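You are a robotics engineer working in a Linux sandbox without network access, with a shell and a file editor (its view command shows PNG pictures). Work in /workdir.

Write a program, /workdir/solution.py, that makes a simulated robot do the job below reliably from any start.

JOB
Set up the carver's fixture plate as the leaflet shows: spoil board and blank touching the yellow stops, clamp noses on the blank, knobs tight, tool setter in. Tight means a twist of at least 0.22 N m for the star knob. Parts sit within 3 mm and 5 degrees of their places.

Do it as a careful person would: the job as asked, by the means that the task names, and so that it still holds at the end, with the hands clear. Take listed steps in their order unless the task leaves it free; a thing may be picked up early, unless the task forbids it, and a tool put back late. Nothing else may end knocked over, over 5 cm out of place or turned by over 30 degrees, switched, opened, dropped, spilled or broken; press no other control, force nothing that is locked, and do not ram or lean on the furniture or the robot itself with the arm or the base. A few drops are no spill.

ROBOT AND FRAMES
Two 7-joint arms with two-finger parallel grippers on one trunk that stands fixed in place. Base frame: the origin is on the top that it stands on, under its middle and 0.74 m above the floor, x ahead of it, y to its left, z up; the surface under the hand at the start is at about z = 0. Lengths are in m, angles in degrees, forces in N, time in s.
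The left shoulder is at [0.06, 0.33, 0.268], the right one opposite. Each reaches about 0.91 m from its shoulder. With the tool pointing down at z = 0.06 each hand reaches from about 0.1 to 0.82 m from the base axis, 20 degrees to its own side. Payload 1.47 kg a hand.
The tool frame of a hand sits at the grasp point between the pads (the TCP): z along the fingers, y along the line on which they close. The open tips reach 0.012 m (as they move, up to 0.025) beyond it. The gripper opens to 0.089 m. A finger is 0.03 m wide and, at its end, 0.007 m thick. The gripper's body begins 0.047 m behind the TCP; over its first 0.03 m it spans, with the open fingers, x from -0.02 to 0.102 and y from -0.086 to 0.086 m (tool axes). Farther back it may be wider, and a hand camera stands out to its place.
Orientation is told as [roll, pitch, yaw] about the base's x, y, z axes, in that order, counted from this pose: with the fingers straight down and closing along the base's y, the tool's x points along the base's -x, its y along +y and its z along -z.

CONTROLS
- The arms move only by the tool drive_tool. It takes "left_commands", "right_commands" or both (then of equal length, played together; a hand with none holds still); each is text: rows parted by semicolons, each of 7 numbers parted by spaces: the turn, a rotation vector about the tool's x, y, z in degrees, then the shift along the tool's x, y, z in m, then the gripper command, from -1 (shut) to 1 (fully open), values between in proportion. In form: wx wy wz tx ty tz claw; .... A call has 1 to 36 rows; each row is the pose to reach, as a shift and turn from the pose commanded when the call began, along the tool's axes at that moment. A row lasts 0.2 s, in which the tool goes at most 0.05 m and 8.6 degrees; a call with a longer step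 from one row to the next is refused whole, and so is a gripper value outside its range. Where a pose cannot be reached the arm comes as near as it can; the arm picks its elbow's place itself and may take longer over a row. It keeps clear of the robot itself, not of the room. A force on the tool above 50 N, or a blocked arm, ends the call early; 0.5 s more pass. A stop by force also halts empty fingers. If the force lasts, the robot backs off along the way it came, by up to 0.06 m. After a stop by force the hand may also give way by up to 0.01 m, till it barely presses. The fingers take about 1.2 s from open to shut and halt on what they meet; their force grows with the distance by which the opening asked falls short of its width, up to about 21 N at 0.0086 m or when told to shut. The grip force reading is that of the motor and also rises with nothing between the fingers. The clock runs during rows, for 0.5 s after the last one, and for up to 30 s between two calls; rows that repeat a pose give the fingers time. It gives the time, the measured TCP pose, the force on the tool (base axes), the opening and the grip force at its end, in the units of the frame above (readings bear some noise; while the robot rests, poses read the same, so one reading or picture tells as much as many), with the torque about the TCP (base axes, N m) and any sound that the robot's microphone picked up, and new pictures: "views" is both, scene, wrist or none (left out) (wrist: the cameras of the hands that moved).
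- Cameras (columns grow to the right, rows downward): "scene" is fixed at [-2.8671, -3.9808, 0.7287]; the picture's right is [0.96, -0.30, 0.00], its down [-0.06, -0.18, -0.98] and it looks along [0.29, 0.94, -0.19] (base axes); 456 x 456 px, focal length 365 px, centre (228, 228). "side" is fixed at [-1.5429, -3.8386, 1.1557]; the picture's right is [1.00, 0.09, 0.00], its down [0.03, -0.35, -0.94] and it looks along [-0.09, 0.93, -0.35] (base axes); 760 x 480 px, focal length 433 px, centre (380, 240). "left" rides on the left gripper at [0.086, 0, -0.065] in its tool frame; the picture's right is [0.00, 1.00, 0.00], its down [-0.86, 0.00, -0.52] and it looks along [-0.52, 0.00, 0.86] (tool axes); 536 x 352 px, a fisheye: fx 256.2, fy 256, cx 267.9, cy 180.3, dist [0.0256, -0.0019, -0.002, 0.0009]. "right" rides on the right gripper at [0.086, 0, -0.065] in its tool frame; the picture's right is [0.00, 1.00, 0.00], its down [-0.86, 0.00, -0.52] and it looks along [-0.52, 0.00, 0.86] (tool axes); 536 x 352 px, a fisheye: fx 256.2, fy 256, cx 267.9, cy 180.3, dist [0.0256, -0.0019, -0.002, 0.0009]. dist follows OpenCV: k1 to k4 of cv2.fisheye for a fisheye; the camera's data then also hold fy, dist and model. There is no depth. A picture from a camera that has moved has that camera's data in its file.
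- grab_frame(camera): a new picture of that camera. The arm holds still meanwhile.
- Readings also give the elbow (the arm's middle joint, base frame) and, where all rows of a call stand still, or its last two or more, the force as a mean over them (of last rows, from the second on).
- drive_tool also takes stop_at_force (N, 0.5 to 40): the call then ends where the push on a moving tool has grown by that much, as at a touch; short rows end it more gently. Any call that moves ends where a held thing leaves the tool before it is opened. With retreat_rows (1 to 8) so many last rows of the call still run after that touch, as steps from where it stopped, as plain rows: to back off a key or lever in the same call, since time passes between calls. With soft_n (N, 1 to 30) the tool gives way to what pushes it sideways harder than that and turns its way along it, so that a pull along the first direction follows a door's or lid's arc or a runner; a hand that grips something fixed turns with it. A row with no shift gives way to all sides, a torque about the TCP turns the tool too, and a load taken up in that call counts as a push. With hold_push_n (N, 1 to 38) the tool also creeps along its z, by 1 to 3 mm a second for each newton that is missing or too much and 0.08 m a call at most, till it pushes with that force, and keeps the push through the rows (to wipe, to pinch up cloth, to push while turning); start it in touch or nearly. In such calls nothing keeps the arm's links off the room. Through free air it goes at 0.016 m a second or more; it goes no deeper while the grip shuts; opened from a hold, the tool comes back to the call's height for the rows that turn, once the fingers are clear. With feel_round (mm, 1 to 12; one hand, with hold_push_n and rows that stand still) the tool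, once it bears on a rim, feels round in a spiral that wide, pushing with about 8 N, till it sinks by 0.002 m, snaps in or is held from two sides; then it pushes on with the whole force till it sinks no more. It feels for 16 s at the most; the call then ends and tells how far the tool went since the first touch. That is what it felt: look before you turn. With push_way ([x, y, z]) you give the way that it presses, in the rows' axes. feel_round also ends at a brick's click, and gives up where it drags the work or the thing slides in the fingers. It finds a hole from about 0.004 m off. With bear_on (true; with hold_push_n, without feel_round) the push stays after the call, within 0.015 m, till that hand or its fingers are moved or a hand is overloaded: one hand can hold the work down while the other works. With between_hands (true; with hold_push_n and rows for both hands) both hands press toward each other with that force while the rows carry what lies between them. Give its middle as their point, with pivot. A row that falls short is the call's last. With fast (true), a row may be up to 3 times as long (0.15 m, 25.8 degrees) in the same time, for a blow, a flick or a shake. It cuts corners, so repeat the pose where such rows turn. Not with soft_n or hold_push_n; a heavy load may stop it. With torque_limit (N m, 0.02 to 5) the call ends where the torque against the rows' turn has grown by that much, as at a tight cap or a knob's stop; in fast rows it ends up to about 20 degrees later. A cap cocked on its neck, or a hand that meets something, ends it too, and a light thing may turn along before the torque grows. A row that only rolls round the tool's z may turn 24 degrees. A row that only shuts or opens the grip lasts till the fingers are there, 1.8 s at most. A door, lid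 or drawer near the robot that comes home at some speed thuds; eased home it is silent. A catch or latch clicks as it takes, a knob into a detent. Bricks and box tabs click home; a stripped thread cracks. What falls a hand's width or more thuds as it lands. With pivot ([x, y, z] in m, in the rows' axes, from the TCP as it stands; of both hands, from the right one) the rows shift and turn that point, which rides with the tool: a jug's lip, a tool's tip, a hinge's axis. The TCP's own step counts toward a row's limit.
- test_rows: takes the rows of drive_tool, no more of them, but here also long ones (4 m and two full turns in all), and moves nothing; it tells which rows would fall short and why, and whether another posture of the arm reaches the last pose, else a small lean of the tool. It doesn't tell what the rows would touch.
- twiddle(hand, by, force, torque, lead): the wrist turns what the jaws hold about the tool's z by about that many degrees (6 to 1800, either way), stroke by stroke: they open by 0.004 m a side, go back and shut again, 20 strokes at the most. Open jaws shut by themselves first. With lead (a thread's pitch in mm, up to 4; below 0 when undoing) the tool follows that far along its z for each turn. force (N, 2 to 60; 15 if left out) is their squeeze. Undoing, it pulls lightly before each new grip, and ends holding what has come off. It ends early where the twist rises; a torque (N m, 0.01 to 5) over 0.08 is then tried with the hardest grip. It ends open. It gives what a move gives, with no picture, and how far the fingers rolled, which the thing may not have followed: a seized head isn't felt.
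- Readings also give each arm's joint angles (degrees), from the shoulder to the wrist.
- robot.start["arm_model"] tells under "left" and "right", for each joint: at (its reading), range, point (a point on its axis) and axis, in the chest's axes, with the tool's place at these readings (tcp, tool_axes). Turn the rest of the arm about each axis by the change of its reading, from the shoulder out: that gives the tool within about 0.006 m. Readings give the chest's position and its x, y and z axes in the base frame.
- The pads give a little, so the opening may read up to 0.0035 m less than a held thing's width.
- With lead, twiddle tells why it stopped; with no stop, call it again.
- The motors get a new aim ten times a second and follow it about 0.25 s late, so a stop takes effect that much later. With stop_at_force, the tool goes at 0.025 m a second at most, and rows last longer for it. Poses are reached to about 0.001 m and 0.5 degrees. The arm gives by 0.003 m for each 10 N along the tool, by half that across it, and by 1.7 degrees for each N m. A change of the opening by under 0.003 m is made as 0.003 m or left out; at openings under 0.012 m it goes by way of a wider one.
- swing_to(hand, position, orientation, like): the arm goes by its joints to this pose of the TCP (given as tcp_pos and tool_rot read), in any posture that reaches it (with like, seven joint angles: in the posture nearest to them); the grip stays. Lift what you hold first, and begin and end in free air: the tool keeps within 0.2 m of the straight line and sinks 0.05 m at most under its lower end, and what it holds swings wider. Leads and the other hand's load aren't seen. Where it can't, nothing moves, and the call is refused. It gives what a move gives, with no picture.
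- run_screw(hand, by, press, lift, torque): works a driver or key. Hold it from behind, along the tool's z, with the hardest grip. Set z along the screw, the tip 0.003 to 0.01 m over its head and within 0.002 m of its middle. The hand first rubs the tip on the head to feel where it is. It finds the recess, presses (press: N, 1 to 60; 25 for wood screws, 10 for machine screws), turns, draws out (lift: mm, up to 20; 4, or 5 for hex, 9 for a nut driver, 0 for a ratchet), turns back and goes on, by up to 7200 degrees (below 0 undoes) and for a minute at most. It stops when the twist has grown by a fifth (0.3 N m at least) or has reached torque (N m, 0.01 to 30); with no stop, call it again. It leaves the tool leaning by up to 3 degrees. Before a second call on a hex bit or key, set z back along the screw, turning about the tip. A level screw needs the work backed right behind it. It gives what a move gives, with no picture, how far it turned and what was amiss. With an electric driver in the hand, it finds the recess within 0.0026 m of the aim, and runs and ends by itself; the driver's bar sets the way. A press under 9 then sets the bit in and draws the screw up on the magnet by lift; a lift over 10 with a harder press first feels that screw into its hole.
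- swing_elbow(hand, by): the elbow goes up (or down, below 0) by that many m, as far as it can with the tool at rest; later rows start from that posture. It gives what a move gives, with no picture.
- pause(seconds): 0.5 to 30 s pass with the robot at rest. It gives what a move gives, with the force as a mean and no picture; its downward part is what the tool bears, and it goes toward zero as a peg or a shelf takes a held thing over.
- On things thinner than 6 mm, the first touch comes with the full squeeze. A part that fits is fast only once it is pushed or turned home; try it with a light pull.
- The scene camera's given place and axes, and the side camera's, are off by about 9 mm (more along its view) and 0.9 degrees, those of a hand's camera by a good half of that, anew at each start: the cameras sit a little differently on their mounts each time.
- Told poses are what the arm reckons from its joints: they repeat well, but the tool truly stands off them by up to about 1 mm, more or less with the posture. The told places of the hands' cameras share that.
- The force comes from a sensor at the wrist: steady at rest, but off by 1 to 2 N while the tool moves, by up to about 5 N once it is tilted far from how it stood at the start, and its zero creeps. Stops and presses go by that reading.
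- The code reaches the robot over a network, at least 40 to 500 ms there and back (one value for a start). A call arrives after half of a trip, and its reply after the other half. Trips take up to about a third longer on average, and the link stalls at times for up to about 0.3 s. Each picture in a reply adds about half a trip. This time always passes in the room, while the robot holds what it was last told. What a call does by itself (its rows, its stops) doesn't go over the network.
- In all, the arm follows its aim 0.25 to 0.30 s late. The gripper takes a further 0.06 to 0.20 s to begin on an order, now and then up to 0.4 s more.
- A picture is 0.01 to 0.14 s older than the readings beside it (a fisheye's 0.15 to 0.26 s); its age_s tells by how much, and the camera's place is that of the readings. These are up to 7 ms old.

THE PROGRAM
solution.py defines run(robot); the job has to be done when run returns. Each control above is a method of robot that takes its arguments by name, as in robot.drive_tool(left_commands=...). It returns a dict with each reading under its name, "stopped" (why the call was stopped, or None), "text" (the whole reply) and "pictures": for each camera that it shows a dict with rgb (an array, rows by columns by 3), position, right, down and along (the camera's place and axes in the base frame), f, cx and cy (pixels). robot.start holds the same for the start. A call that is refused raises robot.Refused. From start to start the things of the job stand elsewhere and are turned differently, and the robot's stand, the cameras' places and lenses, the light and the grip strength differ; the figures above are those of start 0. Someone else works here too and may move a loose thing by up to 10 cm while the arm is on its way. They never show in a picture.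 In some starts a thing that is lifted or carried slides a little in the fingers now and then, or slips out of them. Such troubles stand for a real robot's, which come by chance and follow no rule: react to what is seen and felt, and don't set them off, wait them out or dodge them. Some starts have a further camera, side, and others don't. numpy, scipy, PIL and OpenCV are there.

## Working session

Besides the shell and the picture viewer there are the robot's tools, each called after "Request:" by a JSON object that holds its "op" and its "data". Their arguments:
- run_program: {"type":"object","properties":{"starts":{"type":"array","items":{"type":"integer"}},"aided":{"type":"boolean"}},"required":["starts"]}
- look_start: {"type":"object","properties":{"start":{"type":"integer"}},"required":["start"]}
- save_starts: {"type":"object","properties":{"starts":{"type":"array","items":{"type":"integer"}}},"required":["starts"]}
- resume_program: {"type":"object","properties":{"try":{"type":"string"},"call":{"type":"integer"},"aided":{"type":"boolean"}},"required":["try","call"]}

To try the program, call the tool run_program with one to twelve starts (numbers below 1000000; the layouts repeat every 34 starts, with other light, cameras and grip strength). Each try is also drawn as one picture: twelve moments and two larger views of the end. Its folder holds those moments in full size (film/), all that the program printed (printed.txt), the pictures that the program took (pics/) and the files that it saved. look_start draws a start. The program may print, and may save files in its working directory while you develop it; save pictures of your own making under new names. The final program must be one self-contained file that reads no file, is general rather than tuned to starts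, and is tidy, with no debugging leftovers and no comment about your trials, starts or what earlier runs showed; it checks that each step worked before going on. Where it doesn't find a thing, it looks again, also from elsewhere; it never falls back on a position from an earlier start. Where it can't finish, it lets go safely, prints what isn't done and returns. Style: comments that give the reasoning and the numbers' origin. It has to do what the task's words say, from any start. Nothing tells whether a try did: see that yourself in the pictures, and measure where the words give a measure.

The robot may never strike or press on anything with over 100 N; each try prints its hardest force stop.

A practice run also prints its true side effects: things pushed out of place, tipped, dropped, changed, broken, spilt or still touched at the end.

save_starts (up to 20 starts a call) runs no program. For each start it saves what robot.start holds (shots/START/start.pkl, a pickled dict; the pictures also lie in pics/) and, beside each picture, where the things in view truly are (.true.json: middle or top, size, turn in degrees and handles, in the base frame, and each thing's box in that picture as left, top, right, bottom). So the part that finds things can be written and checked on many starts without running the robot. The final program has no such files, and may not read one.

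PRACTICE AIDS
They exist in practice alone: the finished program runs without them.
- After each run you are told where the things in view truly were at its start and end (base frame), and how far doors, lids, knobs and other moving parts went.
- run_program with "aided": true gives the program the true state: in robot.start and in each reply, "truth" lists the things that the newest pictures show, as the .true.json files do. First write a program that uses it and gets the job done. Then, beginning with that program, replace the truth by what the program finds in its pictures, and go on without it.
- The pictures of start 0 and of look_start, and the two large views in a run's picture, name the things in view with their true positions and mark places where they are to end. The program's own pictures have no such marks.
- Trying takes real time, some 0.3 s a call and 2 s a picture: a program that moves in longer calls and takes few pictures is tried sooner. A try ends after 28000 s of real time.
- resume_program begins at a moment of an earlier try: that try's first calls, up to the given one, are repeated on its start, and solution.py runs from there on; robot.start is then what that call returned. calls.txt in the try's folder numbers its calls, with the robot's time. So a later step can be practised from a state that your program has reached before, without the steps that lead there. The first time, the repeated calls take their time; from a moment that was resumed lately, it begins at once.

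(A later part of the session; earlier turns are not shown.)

```bash
cd /workdir && ls && wc -l src/*.py
```

```text
__pycache__
ba.pkl
ba.py
ba2.py
base.py
build.sh
cam.py
carve.py
carve_left.pkl
carve_right.pkl
cases
cl.py
col.py
dims.py
e1.py
e2.py
e3.py
e4.py
ed.py
kin.py
knobs.pkl
lay.py
lib.py
m6.py
mont.py
mp.py
pics
pv.py
rp.py
runs
shots
solution.py
src
start0
t1.py
t10.py
t11.py
t12.py
t13.py
t14.py
t15.py
t16.py
t17.py
t18.py
t19.py
t2.py
t20.py
t21.py
t22.py
t23.py
t24.py
t25.py
t26.py
t27.py
t28.py
t29.py
t3.py
t30.py
t31.py
t32.py
t33.py
t34.py
t35.py
t36.py
t4.py
t5.py
t6.py
t7.py
t8.py
t9.py
tr.py
v
x_guard.py
x_links.py
x_survey.py
x_swing.py
xl.pkl
   278 src/a_parts.py
   519 src/b_vision.py
   432 src/c_motion.py
   278 src/d_bench.py
    49 src/dev.py
   162 src/e_plans.py
   404 src/f_job.py
  2122 total
```

```bash
cd /workdir && cat src/a_parts.py
```

```text
"""Set up the carver's fixture plate in the leaflet's order.

Stops, spoil board, blank, heel posts, clamps, knobs and tool setter are found with the hand
cameras by fitting their outlines, carried by whichever arm has room, and seated by touch.
Lengths are in m and angles in degrees unless a name says otherwise; poses are 4 x 4 matrices.
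"""
import collections
import copy
import functools
import itertools

import cv2
import numpy as np
from numpy.linalg import inv, norm
from scipy.ndimage import maximum_filter1d
from scipy.optimize import least_squares
from scipy.sparse.csgraph import dijkstra
from scipy.spatial import ConvexHull
from scipy.spatial.distance import cdist
from scipy.spatial.transform import Rotation

# ------------------------------------------------------------------------------------ geometry

X, Y, Z = np.eye(3)


class Trouble(Exception):
    """A step did not work out; the message says why."""


def pose(rotation=np.eye(3), position=(0, 0, 0)):
    T = np.eye(4)
    T[:3, :3], T[:3, 3] = rotation, position
    return T


def shift(position):
    return pose(position=position)


def turn(axis, degrees):
    return pose(Rotation.from_rotvec(np.multiply(axis, degrees), degrees=True).as_matrix())


def apply(T, points):
    return np.asarray(points) @ T[:3, :3].T + T[:3, 3]


def unit(v):
    return v / (norm(v, axis=-1, keepdims=True) + 1e-12)


def angle(u, v):
    return np.degrees(np.arccos(np.clip(unit(u) @ unit(v), -1, 1)))


def rotation_between(A, B):
    """Rotation vector (radians, base axes) that takes pose A's axes to pose B's."""
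    return Rotation.from_matrix(B[:3, :3] @ A[:3, :3].T).as_rotvec()


def blend(A, B, share):
    R = Rotation.from_rotvec(share * rotation_between(A, B)).as_matrix() @ A[:3, :3]
    return pose(R, A[:3, 3] + share * (B[:3, 3] - A[:3, 3]))


def ramp(value, low, high):
    return np.clip((value - low) / (high - low), 0, 1)


def disc(radius):
    return cv2.getStructuringElement(cv2.MORPH_ELLIPSE, (2 * radius + 1,) * 2)


def lathe(*profile):
    """Corners of a convex turned body, from (radius, height) pairs."""
    a = np.radians(np.arange(0, 360, 15))
    return np.vstack([np.c_[r * np.cos(a), r * np.sin(a), np.full(len(a), z)] for r, z in profile])


def box(low, high):
    return np.array(list(itertools.product(*zip(low, high))))


def slab(length, width, height):
    return box((-length / 2, -width / 2, 0), (length / 2, width / 2, height))


def beyond(corners, points):
    """How far points lie outside a convex body as seen from above, below zero inside."""
    sides = ConvexHull(corners[:, :2]).equations
    return (points[..., :2] @ sides[:, :2].T + sides[:, 2]).max(-1)


def skin(pieces, spacing=0.004):
    """Points that cover the surfaces of convex pieces, for clearance checks."""
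    points = []
    for piece in pieces:
        for a, b, c in piece[ConvexHull(piece).simplices]:
            n = int(max(norm(b - a), norm(c - a), norm(c - b)) / spacing) + 1
            i, j = np.triu_indices(n + 1)
            points.append(a + np.outer(i / n, b - a) + np.outer((j - i) / n, c - a))
    points = np.vstack(points)
    return points[np.unique(np.round(points / spacing * 1.3), axis=0, return_index=True)[1]]


# ------------------------------------------------------------------------------- the kit's parts
# All sizes are those of the kit, measured from close views with a calibrated hand camera.
# A part's frame has its origin in the middle of its underside and z up as it is fitted.

class Shape:
    """A kind of part.

    pieces: convex bodies in its colour; marks: (corners, facing) of patches in another colour;
    rests: (turn, yaws, rarity) for each way it can lie on a level top;
    pinches: (closing axis, width, point to hold, how far the tips may pass below that point);
    spin: the turn about z after which it looks the same again.
    """

    def __init__(self, name, pieces, rests, pinches=(), spin=360, marks=(), count=1):
        self.name, self.pieces, self.rests, self.pinches = name, pieces, rests, pinches
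        self.spin, self.marks, self.count, self.kind = spin, marks, count, self
        self.corners = np.vstack(list(pieces) + [corners for corners, _ in marks])
        self.height = self.corners[:, 2].max()
        self.middle = Z * self.height / 2
        self.radius = norm(self.corners - self.middle, axis=1).max()
        self.skin = skin(pieces)

    def looking(self, pieces):
        """The same kind of part with another outline."""
        other = copy.copy(self)
        other.pieces = pieces
        return other

    def resting(self, turned, xy, level):
        """The pose with the given turn, its middle over xy and its lowest point on level."""
        low = apply(turned, self.corners)[:, 2].min()
        return shift([*(np.asarray(xy[:2]) - apply(turned, self.middle)[:2]), level - low]) @ turned


UPRIGHT, UPSIDE_DOWN, ON_SIDE, ON_END = np.eye(4), turn(X, 180), turn(X, 90), turn(Y, -90)
ROUND = 15
ROUND_RESTS = [(UPRIGHT, [0], 0), (ON_END, range(0, 360, 20), 0.03), (UPSIDE_DOWN, [0], 0.1)]
FLAT_RESTS = [(UPRIGHT, range(0, 180, 10), 0)]
SPIGOT = 0.013


def pin_shape(name, radius, height):
    """The tips end 6 mm above the head's shoulder, and so above the plate; lying, it can also be held endwise."""
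    pieces = [lathe((0.0033, 0), (0.0045, 0.002), (0.0045, SPIGOT)), lathe((radius, SPIGOT), (radius, height))]
    pinches = [(Y, 2 * radius, 0.029 * Z, 0.01), (Z, height, height / 2 * Z, 0.006)]
    return Shape(name, pieces, ROUND_RESTS, pinches, ROUND, count=3)


def board_shape(name, thickness):
    """Held 23 mm off the middle, the fingers come down between the studs and the stops."""
    pinches = [(Y, 0.056, np.array([x, 0, thickness / 2]), 0.003) for x in (0, -0.023, 0.023)]
    return Shape(name, [slab(0.18, 0.056, thickness)], FLAT_RESTS, pinches, 180)


STOP = pin_shape("yellow stop", 0.008, 0.036)
POST = pin_shape("red heel post", 0.011, 0.041)
SPOIL = board_shape("spoil board", 0.010)
BLANK = board_shape("blank", 0.018)
BLOCK = Shape("post block", [slab(0.17, 0.096, 0.02)], FLAT_RESTS)

# The clamp's x points to its bevelled nose; the hole lies off the middle, toward the nose.
CLAMP_HOLE = np.array([0.009, 0, 0])
CLAMP = Shape(
    "strap clamp",
    [np.array([(x, y, z) for y in (-0.012, 0.012)
               for x, z in ((0.041, 0), (0.041, 0.003), (0.028, 0.01), (-0.041, 0.01), (-0.041, 0))])],
    [(UPRIGHT, range(0, 360, 12), 0), (ON_END, range(0, 360, 30), 0.1), (UPSIDE_DOWN, range(0, 360, 12), 0.12),
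     (ON_SIDE, range(0, 360, 12), 0.2), (inv(ON_SIDE), range(0, 360, 12), 0.2)],
    [(axis, width, np.array([x, 0, 0.005]), 0.003) for x in (0.009, -0.008, 0.021) for axis, width in ((Y, 0.024), (Z, 0.01))],
    marks=[(lathe((0.0045, 0.01)) + CLAMP_HOLE, Z), (lathe((0.0045, 0)) + CLAMP_HOLE, -Z)], count=3)

# Six lobes round a core, on a brass hub. The first lobe lies on x, so pads along y meet two each.
KNOB = Shape(
    "star knob",
    [lathe((0.0145, 0.011), (0.0145, 0.023))]
    + [apply(turn(Z, a), lathe((0.005, 0.011), (0.005, 0.023))[::2] + 0.0125 * X) for a in range(0, 360, 60)],
    [(UPRIGHT, range(0, 60, 15), 0), (ON_SIDE, range(0, 360, 30), 0.1), (UPSIDE_DOWN, range(0, 60, 15), 0.12)],
    [(Y, 0.032, 0.017 * Z, 0.008)], 60, [(lathe((0.008, 0), (0.008, 0.011)), -Z)], count=3)

SETTER = Shape("tool setter", [lathe((0.016, 0), (0.016, 0.027))],
               [(UPRIGHT, [0], 0), (ON_END, range(0, 360, 20), 0.1), (UPSIDE_DOWN, [0], 0.2)],
               [(Y, 0.032, 0.02 * Z, 0.007)], ROUND, [(lathe((0.0095, 0.027), (0.0095, 0.031)), Z)])

PINS, BOARDS, WOODS = (STOP, POST), (SPOIL, BLANK), (SPOIL, BLANK, BLOCK)
COLOURS = [(STOP,), (POST,), WOODS, (CLAMP,), (KNOB,), (SETTER,)]
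SHAPES = sum(COLOURS, ())

# The plate's frame has its origin on the top face, under the blank's middle, with x toward the
# leaflet and y toward the end stop, as the leaflet's view from above has it.
PLATE_TOP = 0.018
PLATE_BODY = box((-0.11, -0.145, -PLATE_TOP), (0.11, 0.145, 0))
STOP_HOLES = [(0, 0.0982), (0.0362, 0.05), (0.0362, -0.05)]
POST_HOLES = [(0.088, 0), (-0.088, 0.048), (-0.088, -0.048)]
POCKET, POCKET_DEPTH = (0.07, -0.108), 0.008
STACK = SPOIL.height + BLANK.height
STUDS = [(0.05, 0), (-0.05, 0.048), (-0.05, -0.048)]
STUD_HEIGHT = 0.045
STUD_BODIES = [lathe((0.004, 0), (0.004, STUD_HEIGHT)) + (*xy, 0) for xy in STUDS]
PLAIN_HOLES = [(0.088, 0.1), (0.088, 0.05), (0.088, -0.05), (-0.04, 0.125), (-0.04, -0.125),
               (-0.088, 0.1), (-0.088, 0), (-0.088, -0.1)]
# Circles to sight on: (middle, outer radius, the part whose colour it has).
DARK = "dark hole"
RINGS = ([(xy, 0.012, STOP) for xy in STOP_HOLES] + [(xy, 0.012, POST) for xy in POST_HOLES]
         + [(POCKET, 0.0233, SETTER)])
CIRCLES = RINGS + [(xy, 0.0049, DARK) for xy in PLAIN_HOLES]

# The leaflet leans back on a stand, at 60 degrees; its frame has its origin in the middle of its foot.
LEAFLET_BODY = np.array([(x, y, z) for y in (-0.21, 0.21) for x, z in ((0, 0), (0.15, 0.265), (0.193, 0))])
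LEAFLET_FACES = np.vstack([np.unique(ConvexHull(LEAFLET_BODY).equations.round(6), axis=0), (0, 0, 1, -0.265)])

# The robot's fixed parts as balls (x, y, z, radius): the mast's foot and bracket, its pole, which
# leans back by 1 in 4, and its head; then the column under a shoulder, from the shoulder's foot.
MAST = np.array([(0, 0, 0.02, 0.055), (0, 0, 0.07, 0.045), (0.04, 0, 0.1, 0.037), (-0.05, 0, 0.1, 0.04)]
                + [(0.03 - z / 4, 0, z, 0.025) for z in np.arange(0.13, 0.77, 0.03)] + [(-0.16, 0, 0.82, 0.07)])
COLUMN = np.array([(0, 0, 0.01, 0.068)] + [(0, 0, z, 0.057) for z in np.arange(0.05, 0.24, 0.045)])
COLUMN_BODIES = [lathe((0.066, 0), (0.066, 0.014)), lathe((0.052, 0), (0.052, 0.3))]

# ------------------------------------------------------------------------------------- the hand

FULL_OPENING = 0.089
PAD_HALF_WIDTH = 0.016
NO_LOAD = np.zeros((0, 3))
# The tool's axes at zero roll, pitch and yaw, and the camera's nominal mount, both as specified.
TOOL_DOWN = pose(np.diag([-1.0, 1, -1]))
CAMERA_MOUNT = pose(np.array([Y, unit(np.array([-0.856, 0, -0.517])), unit(np.array([-0.517, 0, 0.856]))]).T,
                    (0.086, 0, -0.065))


def tip_reach(opening):
    """How far the tips stand beyond the TCP: they swing on links of 55 mm (from touching a top)."""
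    return np.sqrt(0.055 ** 2 - ((opening - 0.017) / 2) ** 2) - 0.0296


def hand_boxes(opening):
    """The gripper as (low, high) boxes in its tool frame, sized from the other hand's pictures."""
    w, tip = opening / 2, tip_reach(opening)
    finger = [((-PAD_HALF_WIDTH, w, tip - 0.04), (PAD_HALF_WIDTH, w + 0.007, tip)),
              ((-0.009, w, tip - 0.042), (0.009, w + 0.0135, tip - 0.007)),
              ((-0.015, w - 0.004, tip - 0.058), (0.015, w + 0.025, tip - 0.04)),
              ((-0.015, 0.02, tip - 0.1), (0.015, min(w + 0.05, 0.087), tip - 0.058))]
    mirrored = [((a[0], -b[1], a[2]), (b[0], -a[1], b[2])) for a, b in finger]
    body = [((-0.024, -0.054, -0.08), (0.034, 0.054, -0.047)),
            ((-0.036, -0.054, -0.17), (0.038, 0.054, -0.08)),
            ((-0.057, -0.02, -0.125), (-0.03, 0.02, -0.078)),
            ((0.035, -0.01, -0.127), (0.08, 0.01, -0.088)),
            ((0.074, -0.016, -0.1), (0.11, 0.016, -0.062)),
            ((-0.046, -0.046, -0.29), (0.046, 0.046, -0.17))]
    return np.array(finger + mirrored + body)


def hand_corners(opening):
    return np.vstack([box(low, high) for low, high in hand_boxes(opening)])


@functools.cache
def hand_skin(*openings):
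    """Points all over the hand, with its fingers at each of the openings."""
    fingers = [box(*size) for opening in openings for size in hand_boxes(opening)[:8]]
    return np.vstack([skin(fingers, 0.004), skin([box(*size) for size in hand_boxes(0)[8:]], 0.009),
                      *(hand_corners(opening) for opening in openings)])


@functools.cache
def hand_shell(opening):
    """A coarser skin, for keeping the hand off the walls and the leaflet."""
    return np.vstack([skin([box(*size) for size in hand_boxes(opening)[:-1]], 0.025), hand_corners(opening)[:-8]])


def tool_pose(position, yaw, pitch=0):
    return shift(position) @ turn(Z, yaw) @ turn(Y, pitch) @ TOOL_DOWN
```

```bash
cd /workdir && cat src/e_plans.py
```

```text
# -------------------------------------------------------------------------------- planning grasps

# The tool's tilt about its closing axis. Past these limits the camera (below zero) or the
# gripper's back comes within 15 mm of the bench; they differ by 90, enough to stand a pin up.
TILTS = (-60, -45, -30, -15, 15, 30, 45, 60)
LEAST_TILT, MOST_TILT = -33, 63
PAD = np.array(list(itertools.product(np.linspace(-PAD_HALF_WIDTH, PAD_HALF_WIDTH, 33), [0], np.linspace(-0.036, 0, 37))))

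Grasp = collections.namedtuple("Grasp", "tool held width")
Way = collections.namedtuple("Way", "cost arm tool opening posture")


def workable(tool):
    """Whether the fingers close about level and the hand leans no more than it may."""
    tilt = np.degrees(np.arctan2(tool[2, 0], -tool[2, 2]))
    return abs(tool[2, 1]) < 0.43 and LEAST_TILT < tilt < MOST_TILT


def grasps(part, tilts, shallow):
    """The ways to pinch a part, tilted from whichever of its own axes points down the most.

    shallow: with the pads' leading edge only just past it, for a part that stands close to something.
    """
    shape, T = part.shape, part.T
    if shape.spin < 180 and 8 < part.lean < 172:
        T = T @ turn(Z, np.degrees(np.arctan2(T[2, 1], T[2, 0])))
    floor = apply(T, shape.corners)[:, 2].min()
    spins = range(0, 180, shape.spin) if abs(T[2, 2]) > 0.85 else [0]
    for spin, (axis, width, point, depth), sign, tilt in itertools.product(spins, shape.pinches, (1, -1), tilts):
        frame = T @ turn(Z, spin)
        down = min((side * other for other in (X, Y, Z) if other @ axis == 0 for side in (1, -1)),
                   key=lambda direction: frame[2, :3] @ direction)
        across = np.cross(sign * axis, down)
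        hand = pose(np.c_[across, sign * axis, down]) @ turn(Y, tilt)
        if not workable(frame @ hand):
            continue
        # The pads' lowest corner stays 1.5 mm above the floor; the point to hold lies midway across them.
        pad = apply(hand, PAD + tip_reach(width) * Z)
        lowest, room = (pad @ down).max(), apply(frame, point)[2] - floor - 0.0015
        for lead in [side * across for side in (1, -1) if side * tilt >= 0] if shallow else [0 * across]:
            leading = pad[pad @ lead > (pad @ lead).max() - 0.0002]
            level = lowest - np.clip(max(depth, lowest - (leading @ down).max()), 0.0005, max(room, 0.0005))
            section = pad[abs(pad @ down - level) < 0.001]
            spot = section.mean(0)
            spot += lead * max(((section - spot) @ lead).max() - max(0.006, 0.35 * width), 0)
            hand[:3, 3] = point - spot - (level - spot @ down) * down
            inside, body = apply(inv(hand), shape.skin)[:, None], hand_boxes(width)[8:]
            if not ((inside > body[:, 0] - 0.005) & (inside < body[:, 1] + 0.005)).all(2).any():
                yield Grasp(frame @ hand, inv(hand), width)


def ways(arms, tools, widths, relief, slacks, load=NO_LOAD):
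    """For each tool pose, the ways in which arms can come down on it with the fingers apart.

    The cost rises as the room beside the fingers, or the slack between them and the part, shrinks.
    """
    roomy = collections.defaultdict(dict)
    for n, (tool, width) in enumerate(zip(tools, widths)):
        options = []
        for slack in slacks if workable(tool) else ():
            opening = round(width + 2 * slack, 4)
            margin = relief.margin(apply(tool, hand_skin(width, opening)))
            if margin:
                options.append((0.0015 / margin + 0.002 / max(slack, 0.001) + 0.012 * angle(tool[:3, 2], -Z), opening))
        if options:
            roomy[min(options)[1]][n] = min(options)[0]
    found = [[] for _ in tools]
    for arm, (opening, costs) in itertools.product(arms, roomy.items()):
        for n, posture, more in zip(costs, *arm.reach([tools[n] for n in costs], opening, load)):
            if np.isfinite(more):
                found[n].append(Way(costs[n] + more, arm, tools[n], opening, posture))
    return found


def plan_delivery(arm, shape, grasp, goals, relief, square=False):
    """The best way to set a grasped part down in one of the goal poses, or None.

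    square: the tool's axis has to be the part's, as for turning a knob.
    """
    if square and (angle(grasp.held[:3, 2], -Z) > 4 or norm(grasp.held[:2, 3]) > 0.0025):
        return None
    tools = [goal @ inv(grasp.held) for goal in goals]
    found = ways([arm], tools, [grasp.width] * len(tools), relief, [0.004], apply(grasp.held, shape.corners))
    return min(itertools.chain(*found), key=lambda way: way.cost, default=None)


def plan_move(bench, part, goals, square=False):
    """The cheapest (way to pick, grasp) from which the part can go to one of the goals, or None."""
    relief = bench.relief(without=part)
    deliveries = {}
    for tilts, shallow in (((0,), False), (TILTS, False), ((0, *TILTS), True)):
        options = list(grasps(part, tilts, shallow))
        found = ways(bench.arms, [grasp.tool for grasp in options], [grasp.width for grasp in options],
                     relief, (0.008, 0.005, 0.003))
        picks = [(way.cost + 0.25 * (way.arm is not bench.arm), way, grasp) for grasp, some in zip(options, found) for way in some]
        best = (np.inf, None)
        for cost, way, grasp in sorted(picks, key=lambda pick: pick[0]):
            if cost + 0.8 > best[0]:
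                break
            # Grasps that differ only by the part's symmetry are delivered alike.
            key = (way.arm, *grasp.held[:3, 2 * (part.shape.spin < 180):].round(4).flat)
            if key not in deliveries:
                deliveries[key] = plan_delivery(way.arm, part.shape, grasp, goals, relief, square)
            if deliveries[key] is not None and cost + deliveries[key].cost < best[0]:
                best = (cost + deliveries[key].cost, (way, grasp))
        if best[1]:
            return best[1]
    return None


def lying(shape):
    return [ON_END] if shape is CLAMP else [ON_END, inv(ON_END)]


def lay_bys(bench, part, turns, level=0):
    """Poses for a part on bare spots of the bench, where a hand can come straight down again."""
    y = bench.plate[1, 3]
    spots = np.array(list(itertools.product(np.arange(0.14, 0.62, 0.02), y + np.arange(-0.44, 0.45, 0.02), [0.03])))
    relief = bench.relief(without=part)
    room = cv2.distanceTransform((relief.height == 0).astype(np.uint8), cv2.DIST_L2, 5)[relief.cells(spots)] / 1000
    room = np.min([room, bench.room.gap(spots) - 0.03, ball_gap(spots, bench.uprights) - 0.03], 0) - part.shape.radius
    handy = np.max([ramp(abs(norm(spots[:, :2] - arm.chain.shoulder[:2], axis=1) - 0.42), 0.2, 0.1) for arm in bench.arms], 0)
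    # Not where it lies now, since something made that place awkward.
    away = norm(spots[:, :2] - part.middle[:2], axis=1)
    scores = np.where((room > 0.015) & (handy > 0) & (away > 0.05), np.minimum(room, 0.07) + 0.05 * handy - 0.04 * away, 0)
    poses = []
    for _ in range(5):
        if scores.max() > 0:
            spot = spots[scores.argmax()]
            scores[norm(spots - spot, axis=1) < 0.12] = 0
            poses += [part.shape.resting(turn(Z, yaw) @ turned, spot, level) for turned in turns for yaw in range(0, 360, 30)]
    return poses


def pushers(point, direction):
    """The two tool poses in which the fingers' edges face a direction and their tips' corner is at a point."""
    yaw = np.degrees(np.arctan2(direction[1], direction[0]))
    return [tool_pose(point - PAD_HALF_WIDTH * direction + tip_reach(0) * Z, yaw + flip) for flip in (0, 180)]


def plan_shove(bench, part):
    """For a flat part with no room for a finger beside it: (way, move) that pushes it lengthwise into the open.

    The fingers stand apart, so that their two edges keep it from turning.
    """
    others, everything = bench.relief(without=part), bench.relief()
    length, width, _ = np.ptp(part.shape.corners, axis=0)
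    opening = round(width / 4, 3)
    for distance, sign in itertools.product((0.03, 0.06, 0.09, 0.12), (1, -1)):
        direction = unit(sign * part.T[:3, 0] * (1, 1, 0))
        path = [shift(share * distance * direction) for share in np.linspace(0, 1, 7)]
        swept = np.vstack([apply(move @ part.T, part.shape.skin) for move in path])
        tools = [path[-1] @ grasp.tool for grasp in grasps(part, (0,), False)]
        if (others.height[others.cells(swept)].any() or bench.room.gap(swept).min() < 0.01 or swept[:, 0].min() < 0.03
                or ball_gap(swept, bench.uprights).min() < 0.002
                or not any(ways(bench.arms, tools, [width] * len(tools), others, [0.005]))):
            continue
        tools = pushers(part.T[:3, 3] - (length / 2 + 0.006) * direction + 0.002 * Z, direction)
        for way in sorted(itertools.chain(*ways(bench.arms, tools, [opening] * 2, everything, [0])), key=lambda way: way.cost):
            if all(ways([way.arm], [move @ way.tool for move in path], [opening] * len(path), others, [0])):
                return way, (distance + 0.006) * direction
    return None
```

```bash
cd /workdir && cat src/f_job.py
```

```text
# ------------------------------------------------------------------------------- handling a part

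# A push that counts as a touch: the force reading is off by up to 2 N while the tool moves.
TOUCH = 4.5
# A push that counts as running into something on a way that should be free.
BUMP = 8
# Near a touch each row goes 1 mm: a stop acts 0.25 s late and the arm gives 0.3 mm for each N.
CREEP = 0.001
# How far a part may be off the planned grip, along and about the tool's axes: just gripped, it
# still stands at the height at which it was seen; once lifted it can slide any way along the pads.
GRIPPED = np.array([0.003, 0.0003, 0.0002, 0.005, 0.01, 0.005])
FIRM = np.array([0.0002, 0.0003, 0.0002, 0.005, 0.005, 0.005])
SLIDING = np.array([0.001, 0.0003, 0.004, 0.005, 0.1, 0.005])


class Handler:
    """Picks parts up, carries them and sets them down, with whichever arm the plan names."""

    def __init__(self, bench):
        self.bench = bench
        self.part = self.grasp = None

    @property
    def arm(self):
        return self.bench.arm

    @property
    def holding(self):
        return self.part is not None and self.part.held is not None

    def descend(self, tool, above):
        """Come down to a little above a tool pose, ready to stop at anything in the way."""
        arm, target = self.arm, shift(above * Z) @ tool
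        over = shift(max(arm.T[2, 3] - target[2, 3], 0) * Z) @ target
        if not arm.can_drive([over, tool, over]):
            raise Trouble("the arm cannot come straight down there")
        if arm.drive(line(arm.T, over, 0.01) + line(over, target, 0.005), stop_at_force=BUMP):
            raise Trouble("the hand met something on its way down")
        if norm((arm.T - target)[:3, 3]) > 0.003:
            raise Trouble("the arm fell short on its way down")

    def lower(self, tool, above, below):
        """Creep down through a tool pose until something is felt; tells how far above it that was."""
        self.arm.move(shift(-below * Z) @ tool, CREEP, shift(above * Z) @ tool, stop_at_force=TOUCH)
        return self.arm.T[2, 3] - tool[2, 3]

    def hold(self, held):
        self.part.held, self.part.T, self.part.handled = held, self.arm.T @ held, True
        self.grasp = self.grasp._replace(held=held)
        self.arm.load = apply(held, self.part.shape.corners)

    def in_hand(self, view, held, leeway, searches=(6, 4, 3, 3)):
        """The held part's pose in the tool frame as a view has it, and the misfit.

        Any change of colour counts as an edge: the hand's shadow and the glare alter the part's own.
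        """
        T, misfit = fit(self.part.shape, view.tool @ held, [view], leeway, view.tool[:3, :3], searches, ANY)
        return inv(view.tool) @ T, misfit

    def pick(self, part, way, grasp):
        arm, self.part, self.grasp = self.arm, part, grasp
        self.descend(way.tool, 0.008)
        arm.move(way.tool, 2 * CREEP, shift(0.008 * Z) @ way.tool, stop_at_force=BUMP)
        if arm.T[2, 3] > way.tool[2, 3] + 0.0025:
            raise Trouble("the fingers met something beside it")
        # The pads centre the part between them; along them it stays where it was.
        expected = shift((inv(arm.T) @ way.tool)[:3, 3] * (1, 0, 1)) @ grasp.held
        arm.set_opening(0)
        # The pads give by up to 3.5 mm, and a knob is 3 mm wider over two opposite lobes.
        if not -0.0045 < arm.opening - grasp.width < 0.0035:
            raise Trouble("the fingers did not close on it")
        view = arm.picture()
        held, misfit = self.in_hand(view, expected, GRIPPED)
        elsewhere = min(self.in_hand(view, shift(x * X) @ expected, GRIPPED)[1] for x in (-0.012, -0.006, 0.006, 0.012))
        coloured = view.agreement(part.shape, arm.T @ held)[1]
        dev("grip", part.shape.name, arm.side, "tilt", round(angle(way.tool[:3, 2], -Z)), "open", arm.opening, "at", part.middle, "fit", (held - expected)[:3, 3] * 1000, misfit, elsewhere, coloured, "q", np.degrees(arm.q).round().astype(int).tolist())
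        if coloured < 0.3 or elsewhere < misfit - 0.12 or norm((held - expected)[:3, 3]) > 0.005:
            raise Trouble("it does not sit in the fingers as planned")
        # The sighting before the grip and the one in it are about equally good.
        self.hold(blend(expected, held, 0.5 * (misfit < 0.5)))
        if arm.move(shift(0.015 * Z) @ arm.T, 0.005) or arm.rise():
            raise Trouble("it did not come up with the hand")

    def has_slid(self):
        """Take up a new pose in the fingers if it suits the newest picture clearly better."""
        if self.arm.opening < self.grasp.width - 0.006:
            raise Trouble("it has slipped out of the fingers")
        view = self.arm.view()
        as_before = self.in_hand(view, self.part.held, FIRM, (3, 3))[1]
        starts = [shift([x, 0, z]) @ self.part.held for x, z in ((0, 0), (0, 0.003), (0, 0.006), (0, 0.01), (0.003, 0))]
        held, misfit = min((self.in_hand(view, start, SLIDING) for start in starts), key=lambda result: result[1])
        dev("in hand", (held - self.part.held)[:3, 3] * 1000, np.degrees(rotation_between(self.part.held, held))[1], as_before, misfit, "SLID" * int(misfit < as_before - 0.12))
        if misfit > as_before - 0.12:
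            return False
        self.hold(held)
        return True

    def carry(self, goals, square=False):
        """Bring the held part over the handiest goal; returns that goal and the view from there."""
        for _ in range(3):
            way = plan_delivery(self.arm, self.part.shape, self.grasp, goals, self.bench.relief(without=self.part), square)
            if way is None:
                raise Trouble("there is no room to set it down as it is held")
            goal = way.tool @ self.part.held
            self.bench.send(self.arm, way.posture)
            view = self.bench.look()
            if not self.has_slid():
                return goal, view
        raise Trouble("it keeps sliding in the fingers")

    def let_go(self, slack=0.004):
        part = self.part
        part.T = self.arm.T @ part.held
        self.arm.set_opening(self.grasp.width + 2 * slack)
        part.held, self.arm.load, part.views = None, NO_LOAD, []

    def leave(self):
        if self.arm.rise():
            raise Trouble("the hand caught on something as it rose")

    def lay_by(self):
        """Set the held part down on a bare spot: upright if the grip allows, else lying or as it hangs."""
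        arm, part, bench = self.arm, self.part, self.bench
        self.leave()
        lowest = max(tip_reach(self.grasp.width) + 0.002 - arm.load[:, 2].max(), 0)
        for turns, level in (([UPRIGHT], 0), (lying(part.shape), 0), ([TOOL_DOWN @ part.held], lowest)):
            goals = lay_bys(bench, part, turns, level)
            if plan_delivery(arm, part.shape, self.grasp, goals, bench.relief(without=part)):
                break
        tool = self.carry(goals)[0] @ inv(part.held)
        self.descend(tool, 0.006)
        height = self.lower(tool, 0.006, 0.006)
        dev("lay by", height * 1000, part.middle)
        self.let_go(0.006)
        self.leave()
        bench.digest(bench.look(), part)

    def push(self, way, move, step):
        """Come down beside something and push it along; tells how far the hand got if it met a stop."""
        self.bench.send(way.arm, way.posture, way.opening)
        self.descend(way.tool, 0)
        stopped = self.arm.move(shift(move) @ way.tool, step, way.tool, stop_at_force=TOUCH)
        gone = (self.arm.T - way.tool)[:3, 3] @ unit(move)
        self.arm.move(shift(-0.006 * unit(move)) @ self.arm.T)
        self.leave()
        return gone if stopped else None

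    def recover(self):
        """After a mishap: put down what is still held, get clear, and look at what lies below."""
        arm, part = self.arm, self.part
        if self.holding and arm.opening > self.grasp.width - 0.006:
            return self.lay_by()
        if self.holding:
            self.bench.parts.remove(part)
            part.held, arm.load = None, NO_LOAD
        if arm.opening > arm.aim + 0.003:
            arm.set_opening(arm.opening + 0.008)
        self.leave()
        arm.set_opening(max(arm.aim, 0.04))
        self.bench.digest(self.bench.look(), part)


# --------------------------------------------------------------------------------------- the job

Step = collections.namedtuple("Step", "shape place")
# The leaflet's steps in their order, each part with its pose in the plate's frame.
STEPS = ([Step(STOP, shift([*xy, -SPIGOT])) for xy in STOP_HOLES]
         + [Step(SPOIL, turn(Z, 90)), Step(BLANK, shift(SPOIL.height * Z) @ turn(Z, 90))]
         + [Step(POST, shift([*xy, -SPIGOT])) for xy in POST_HOLES]
         + [Step(CLAMP, shift([*xy, STACK]) @ turn(Z, 180 * (xy[0] > 0)) @ shift(-CLAMP_HOLE)) for xy in STUDS]
         + [Step(KNOB, shift([*xy, STACK + CLAMP.height])) for xy in STUDS]
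         + [Step(SETTER, shift([*POCKET, -POCKET_DEPTH]))])
# How far above its place a part first meets the rim of its hole or the tip of its stud.
ENTRY = {STOP: SPIGOT, POST: SPIGOT, SETTER: POCKET_DEPTH, CLAMP: STUD_HEIGHT - STACK,
         KNOB: STUD_HEIGHT - STACK - CLAMP.height}
# Offsets to try where a part does not go in: rings no further apart than the fits are loose.
SEARCH = [r * turn(Z, a)[:3, 0] for r, spacing in ((0, 360), (0.0012, 60), (0.0024, 36)) for a in range(0, 360, spacing)]
# The studs' pitch in mm, and a twist with a good margin over the 0.22 N m that counts as tight.
PITCH, TIGHT = 1.25, 0.3


class Job(Handler):
    def __init__(self, robot):
        super().__init__(Bench(robot))
        self.fitted = [None] * len(STEPS)

    def open_steps(self):
        return [n for n, part in enumerate(self.fitted) if part is None or part.place is None]

    def work(self):
        """Do the first open step until none is left; a step opens again if its part is disturbed."""
        self.bench.get_bearings()
        self.bench.survey()
        tries, upset = collections.Counter(), False
        while self.open_steps():
            n = self.open_steps()[0]
            tries[n] += 1
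            if tries[n] > 14:
                raise Trouble(f"the {STEPS[n].shape.name} could not be put in its place")
            try:
                if upset:
                    self.recover()
                    upset = False
                self.attempt(n, tries[n] % 3 == 0)
            except Trouble as trouble:
                print(f"{STEPS[n].shape.name}: {trouble}.")
                # Whatever the cause, another posture is worth trying next.
                self.arm.shunned.append(self.arm.tried)
                upset = True

    def attempt(self, n, afresh):
        """A board that lies nearly in its place is only pushed home, unless that has failed twice."""
        step = STEPS[n]
        for part in self.bench.loose(step.shape) if step.shape in BOARDS and not afresh else ():
            off = cdist(apply(part.T, step.shape.corners), apply(self.bench.plate @ step.place, step.shape.corners))
            if off.min(1).max() < 0.012:
                self.part = part
                return self.finish(n)
        return self.seat(n) if self.fetch(step) else self.lay_by()

    def goals(self, step):
        spin = ROUND if step.shape is KNOB else step.shape.spin
        # A board is set down 2.5 mm short of the stops and then pushed up to them.
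        place = shift(-0.0025 * (X + Y) * (step.shape in BOARDS)) @ step.place
        return [self.bench.plate @ place @ turn(Z, a) for a in range(0, 360, spin)]

    def choose(self, step):
        """The next move as (part, way, grasp, whether it ends in the step's place).

        A part that cannot go there in one move is first stood on a bare spot; one that cannot
        be picked at all has its neighbours cleared away.
        """
        bench = self.bench
        footprint = apply(bench.plate @ step.place, step.shape.corners)
        parts = sorted(bench.loose(step.shape), key=lambda part: (not bench.on_plate(part.middle), part is not self.part,
                                                                  part.lean > 30, part.misfit > 0.4))
        if not parts:
            raise Trouble("none is to be seen")
        intruders = [part for part in bench.movable() if beyond(footprint, apply(part.T, part.shape.skin)).min() < 0.004]
        for part in parts:
            if not bench.lying_on(part) and not set(intruders) - {part}:
                plan = plan_move(bench, part, self.goals(step), step.shape is KNOB)
                if plan:
                    return part, *plan, True
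        gaps = {part: beyond(np.vstack(part.bodies), apply(parts[0].T, step.shape.skin)).min()
                for part in bench.movable() if part not in parts}
        neighbours = sorted((part for part in gaps if gaps[part] < 0.06), key=gaps.get)
        for part in [*intruders, *bench.lying_on(parts[0]), *parts, *neighbours]:
            for turns in ([UPRIGHT], lying(part.shape))[:1 + (part.lean > 45)]:
                plan = not bench.lying_on(part) and plan_move(bench, part, lay_bys(bench, part, turns))
                if plan:
                    return part, *plan, False
        self.part = parts[0]
        shove = self.part.certain and self.part.lean < 3 and step.shape in (*BOARDS, CLAMP) and plan_shove(bench, self.part)
        if shove:
            dev("shove", self.part.middle, shove[1])
            self.push(*shove, 0.004)
            self.part.T, self.part.views = shift(shove[1]) @ self.part.T, []
        bench.inspect(self.part)
        raise Trouble("it had to be pushed into the open" if shove else "no hand can get at it")

    def fetch(self, step):
        """Pick up the part that has to move next; tells whether it can go straight to its place."""
        bench = self.bench
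        if not bench.loose(step.shape):
            bench.survey([step.shape], [] if self.part is None else [self.part.middle])
        looked_at, inspected = None, []
        for _ in range(8):
            self.part, way, grasp, direct = self.choose(step)
            # Someone may move things while the arm is on its way, so the last look is from close by.
            ready = looked_at is self.part and way.arm is self.arm and norm((way.tool - self.arm.T)[:2, 3]) < 0.03
            bench.send(way.arm, way.posture, way.opening)
            if ready:
                self.pick(self.part, way, grasp)
                return direct
            bench.digest(bench.look(), self.part)
            if self.part in bench.parts and not self.part.certain and self.part not in inspected:
                bench.inspect(self.part)
                inspected.append(self.part)
            if self.part not in bench.parts:
                raise Trouble("it is no longer where it was")
            looked_at = self.part
        raise Trouble("it does not stay in one place")

    def seat(self, n):
        bench, part, step = self.bench, self.part, STEPS[n]
        goal, view = self.carry(self.goals(step), part.shape is KNOB)
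        plate = plate_seen_from(view, bench.plate, goal[:3, 3])
        dev("plate", (plate - bench.plate)[:3, 3] * 1000)
        tool = plate @ inv(bench.plate) @ goal @ inv(part.held)
        if part.shape in BOARDS:
            self.lay_board(tool)
        elif part.shape is KNOB:
            self.screw_down(tool)
        else:
            self.insert(tool, ENTRY[part.shape])
        self.leave()
        self.finish(n)

    def finish(self, n):
        """Push a board home (along, then across once more, as it may have turned), and check the step."""
        part, place = self.part, STEPS[n].place
        if part.shape in BOARDS:
            for direction in (X, Y, X):
                self.push_boards(direction)
        self.fitted[n], part.place, part.T = part, place, self.bench.plate @ place
        self.check(part)

    def insert(self, tool, entry):
        """Feel a pin or the setter into its hole, or a clamp over its stud."""
        self.descend(tool, entry + 0.004)
        for offset in SEARCH:
            aim = shift(offset) @ tool
            height = self.lower(aim, entry + 0.002, 0.003)
            dev("insert", offset * 1000, (self.arm.T - tool)[:3, 3] * 1000, self.arm.force)
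            if height < entry / 2:
                return self.let_go()
            self.arm.move(shift((entry + 0.003) * Z) @ aim)
        raise Trouble("it does not go in")

    def lay_board(self, tool):
        self.descend(tool, 0.005)
        height = self.lower(tool, 0.005, 0.004)
        dev("board", (self.arm.T - tool)[:3, 3] * 1000)
        if height > 0.003:
            raise Trouble("it does not come down flat")
        self.let_go()

    def push_boards(self, direction):
        """Push the boards up to the stops with the edge of the shut fingers.

        The edge spans both boards, so they end flush. Pushed by the blank alone, high above their
        holes, the stops would lean over by 6 degrees; the spoil board meets them at their feet.
        """
        bench = self.bench
        home = apply(STEPS[3].place, SPOIL.corners) @ direction
        now = [apply(inv(bench.plate) @ part.T, part.shape.corners) @ direction for part in bench.parts
               if part.shape in BOARDS and bench.on_plate(part.middle)]
        gap = home.min() - np.min([home, *now]) + 0.006
        tools = [bench.plate @ tool for tool in pushers((home.min() - gap) * direction + 0.003 * Z, direction)]
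        options = itertools.chain(*ways(bench.arms, tools, [0, 0], bench.relief(), [0]))
        way = min(options, key=lambda way: way.cost + (way.arm is not self.arm), default=None)
        if way is None:
            raise Trouble("there is no room to push it up to the stops")
        # Arm and stops give by 2 mm before the push is felt.
        gone = self.push(way, (gap + 0.008) * bench.plate[:3, :3] @ direction, 0.6 * CREEP)
        dev("push", direction, gone and (gap - gone) * 1000, gap * 1000)
        if gone is None or gone < gap - 0.001:
            raise Trouble("it does not meet the stops")

    def screw_down(self, tool):
        arm, entry = self.arm, ENTRY[KNOB]
        self.descend(tool, entry + 0.004)
        height = self.lower(tool, entry + 0.004, 0.003 - entry)
        dev("knob on stud", (arm.T - tool)[:3, 3] * 1000, arm.force)
        if abs(height - entry) > 0.0025:
            raise Trouble("it does not meet the stud's tip")
        rolled = 0
        while rolled < 1.5 * 360e3 * entry / PITCH:
            stopped = arm.call("twiddle", hand=arm.side, by=900, lead=PITCH, torque=TIGHT)
            rolled += arm.reply["fingers rolled"]
            dev("twiddle", (arm.T - tool)[:3, 3] * 1000, rolled, stopped, np.degrees(arm.q).round().astype(int).tolist())
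            if stopped:
                break
        self.let_go()
        if "torque asked" not in (stopped or ""):
            raise Trouble("it does not get tight")

    def check(self, newest):
        """Look over the fitted parts; one that two views show astray counts as loose again."""
        bench = self.bench
        if self.arm.aim < 0.04:
            self.arm.set_opening(0.04)
        views = [bench.look()]
        for part in [part for part in self.fitted if part is not None and part.place is not None]:
            verdict, T = bench.astray(part, views[-1])
            verdicts = [verdict]
            while len(verdicts) < 4 and False not in verdicts and verdicts.count(True) < 2 and (part is newest or True in verdicts):
                views.append(bench.look_at(part.middle, 0.2, unlike=views[-2:]))
                verdict, T = bench.astray(part, views[-1])
                verdicts.append(verdict)
            if verdicts.count(True) >= 2:
                print(f"The {part.shape.name} is not in its place.")
                part.place, part.T = None, T
        bench.digest(views[-1])

    def stand_down(self):
        """Put down what is still held, take both hands clear, and tell what is left undone."""
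        for action in [self.recover] * 2 * bool(self.open_steps()) + [arm.retire for arm in self.bench.arms]:
            try:
                action()
            except Trouble as trouble:
                print(f"While standing down: {trouble}.")
        undone = [STEPS[n].shape.name for n in self.open_steps()]
        print("Not done: " + ", ".join(undone) + "." if undone else "The fixture is set up.")


def run(robot):
    job = Job(robot)
    try:
        job.work()
    except Trouble as trouble:
        print(f"Giving up: {trouble}.")
    job.stand_down()
```

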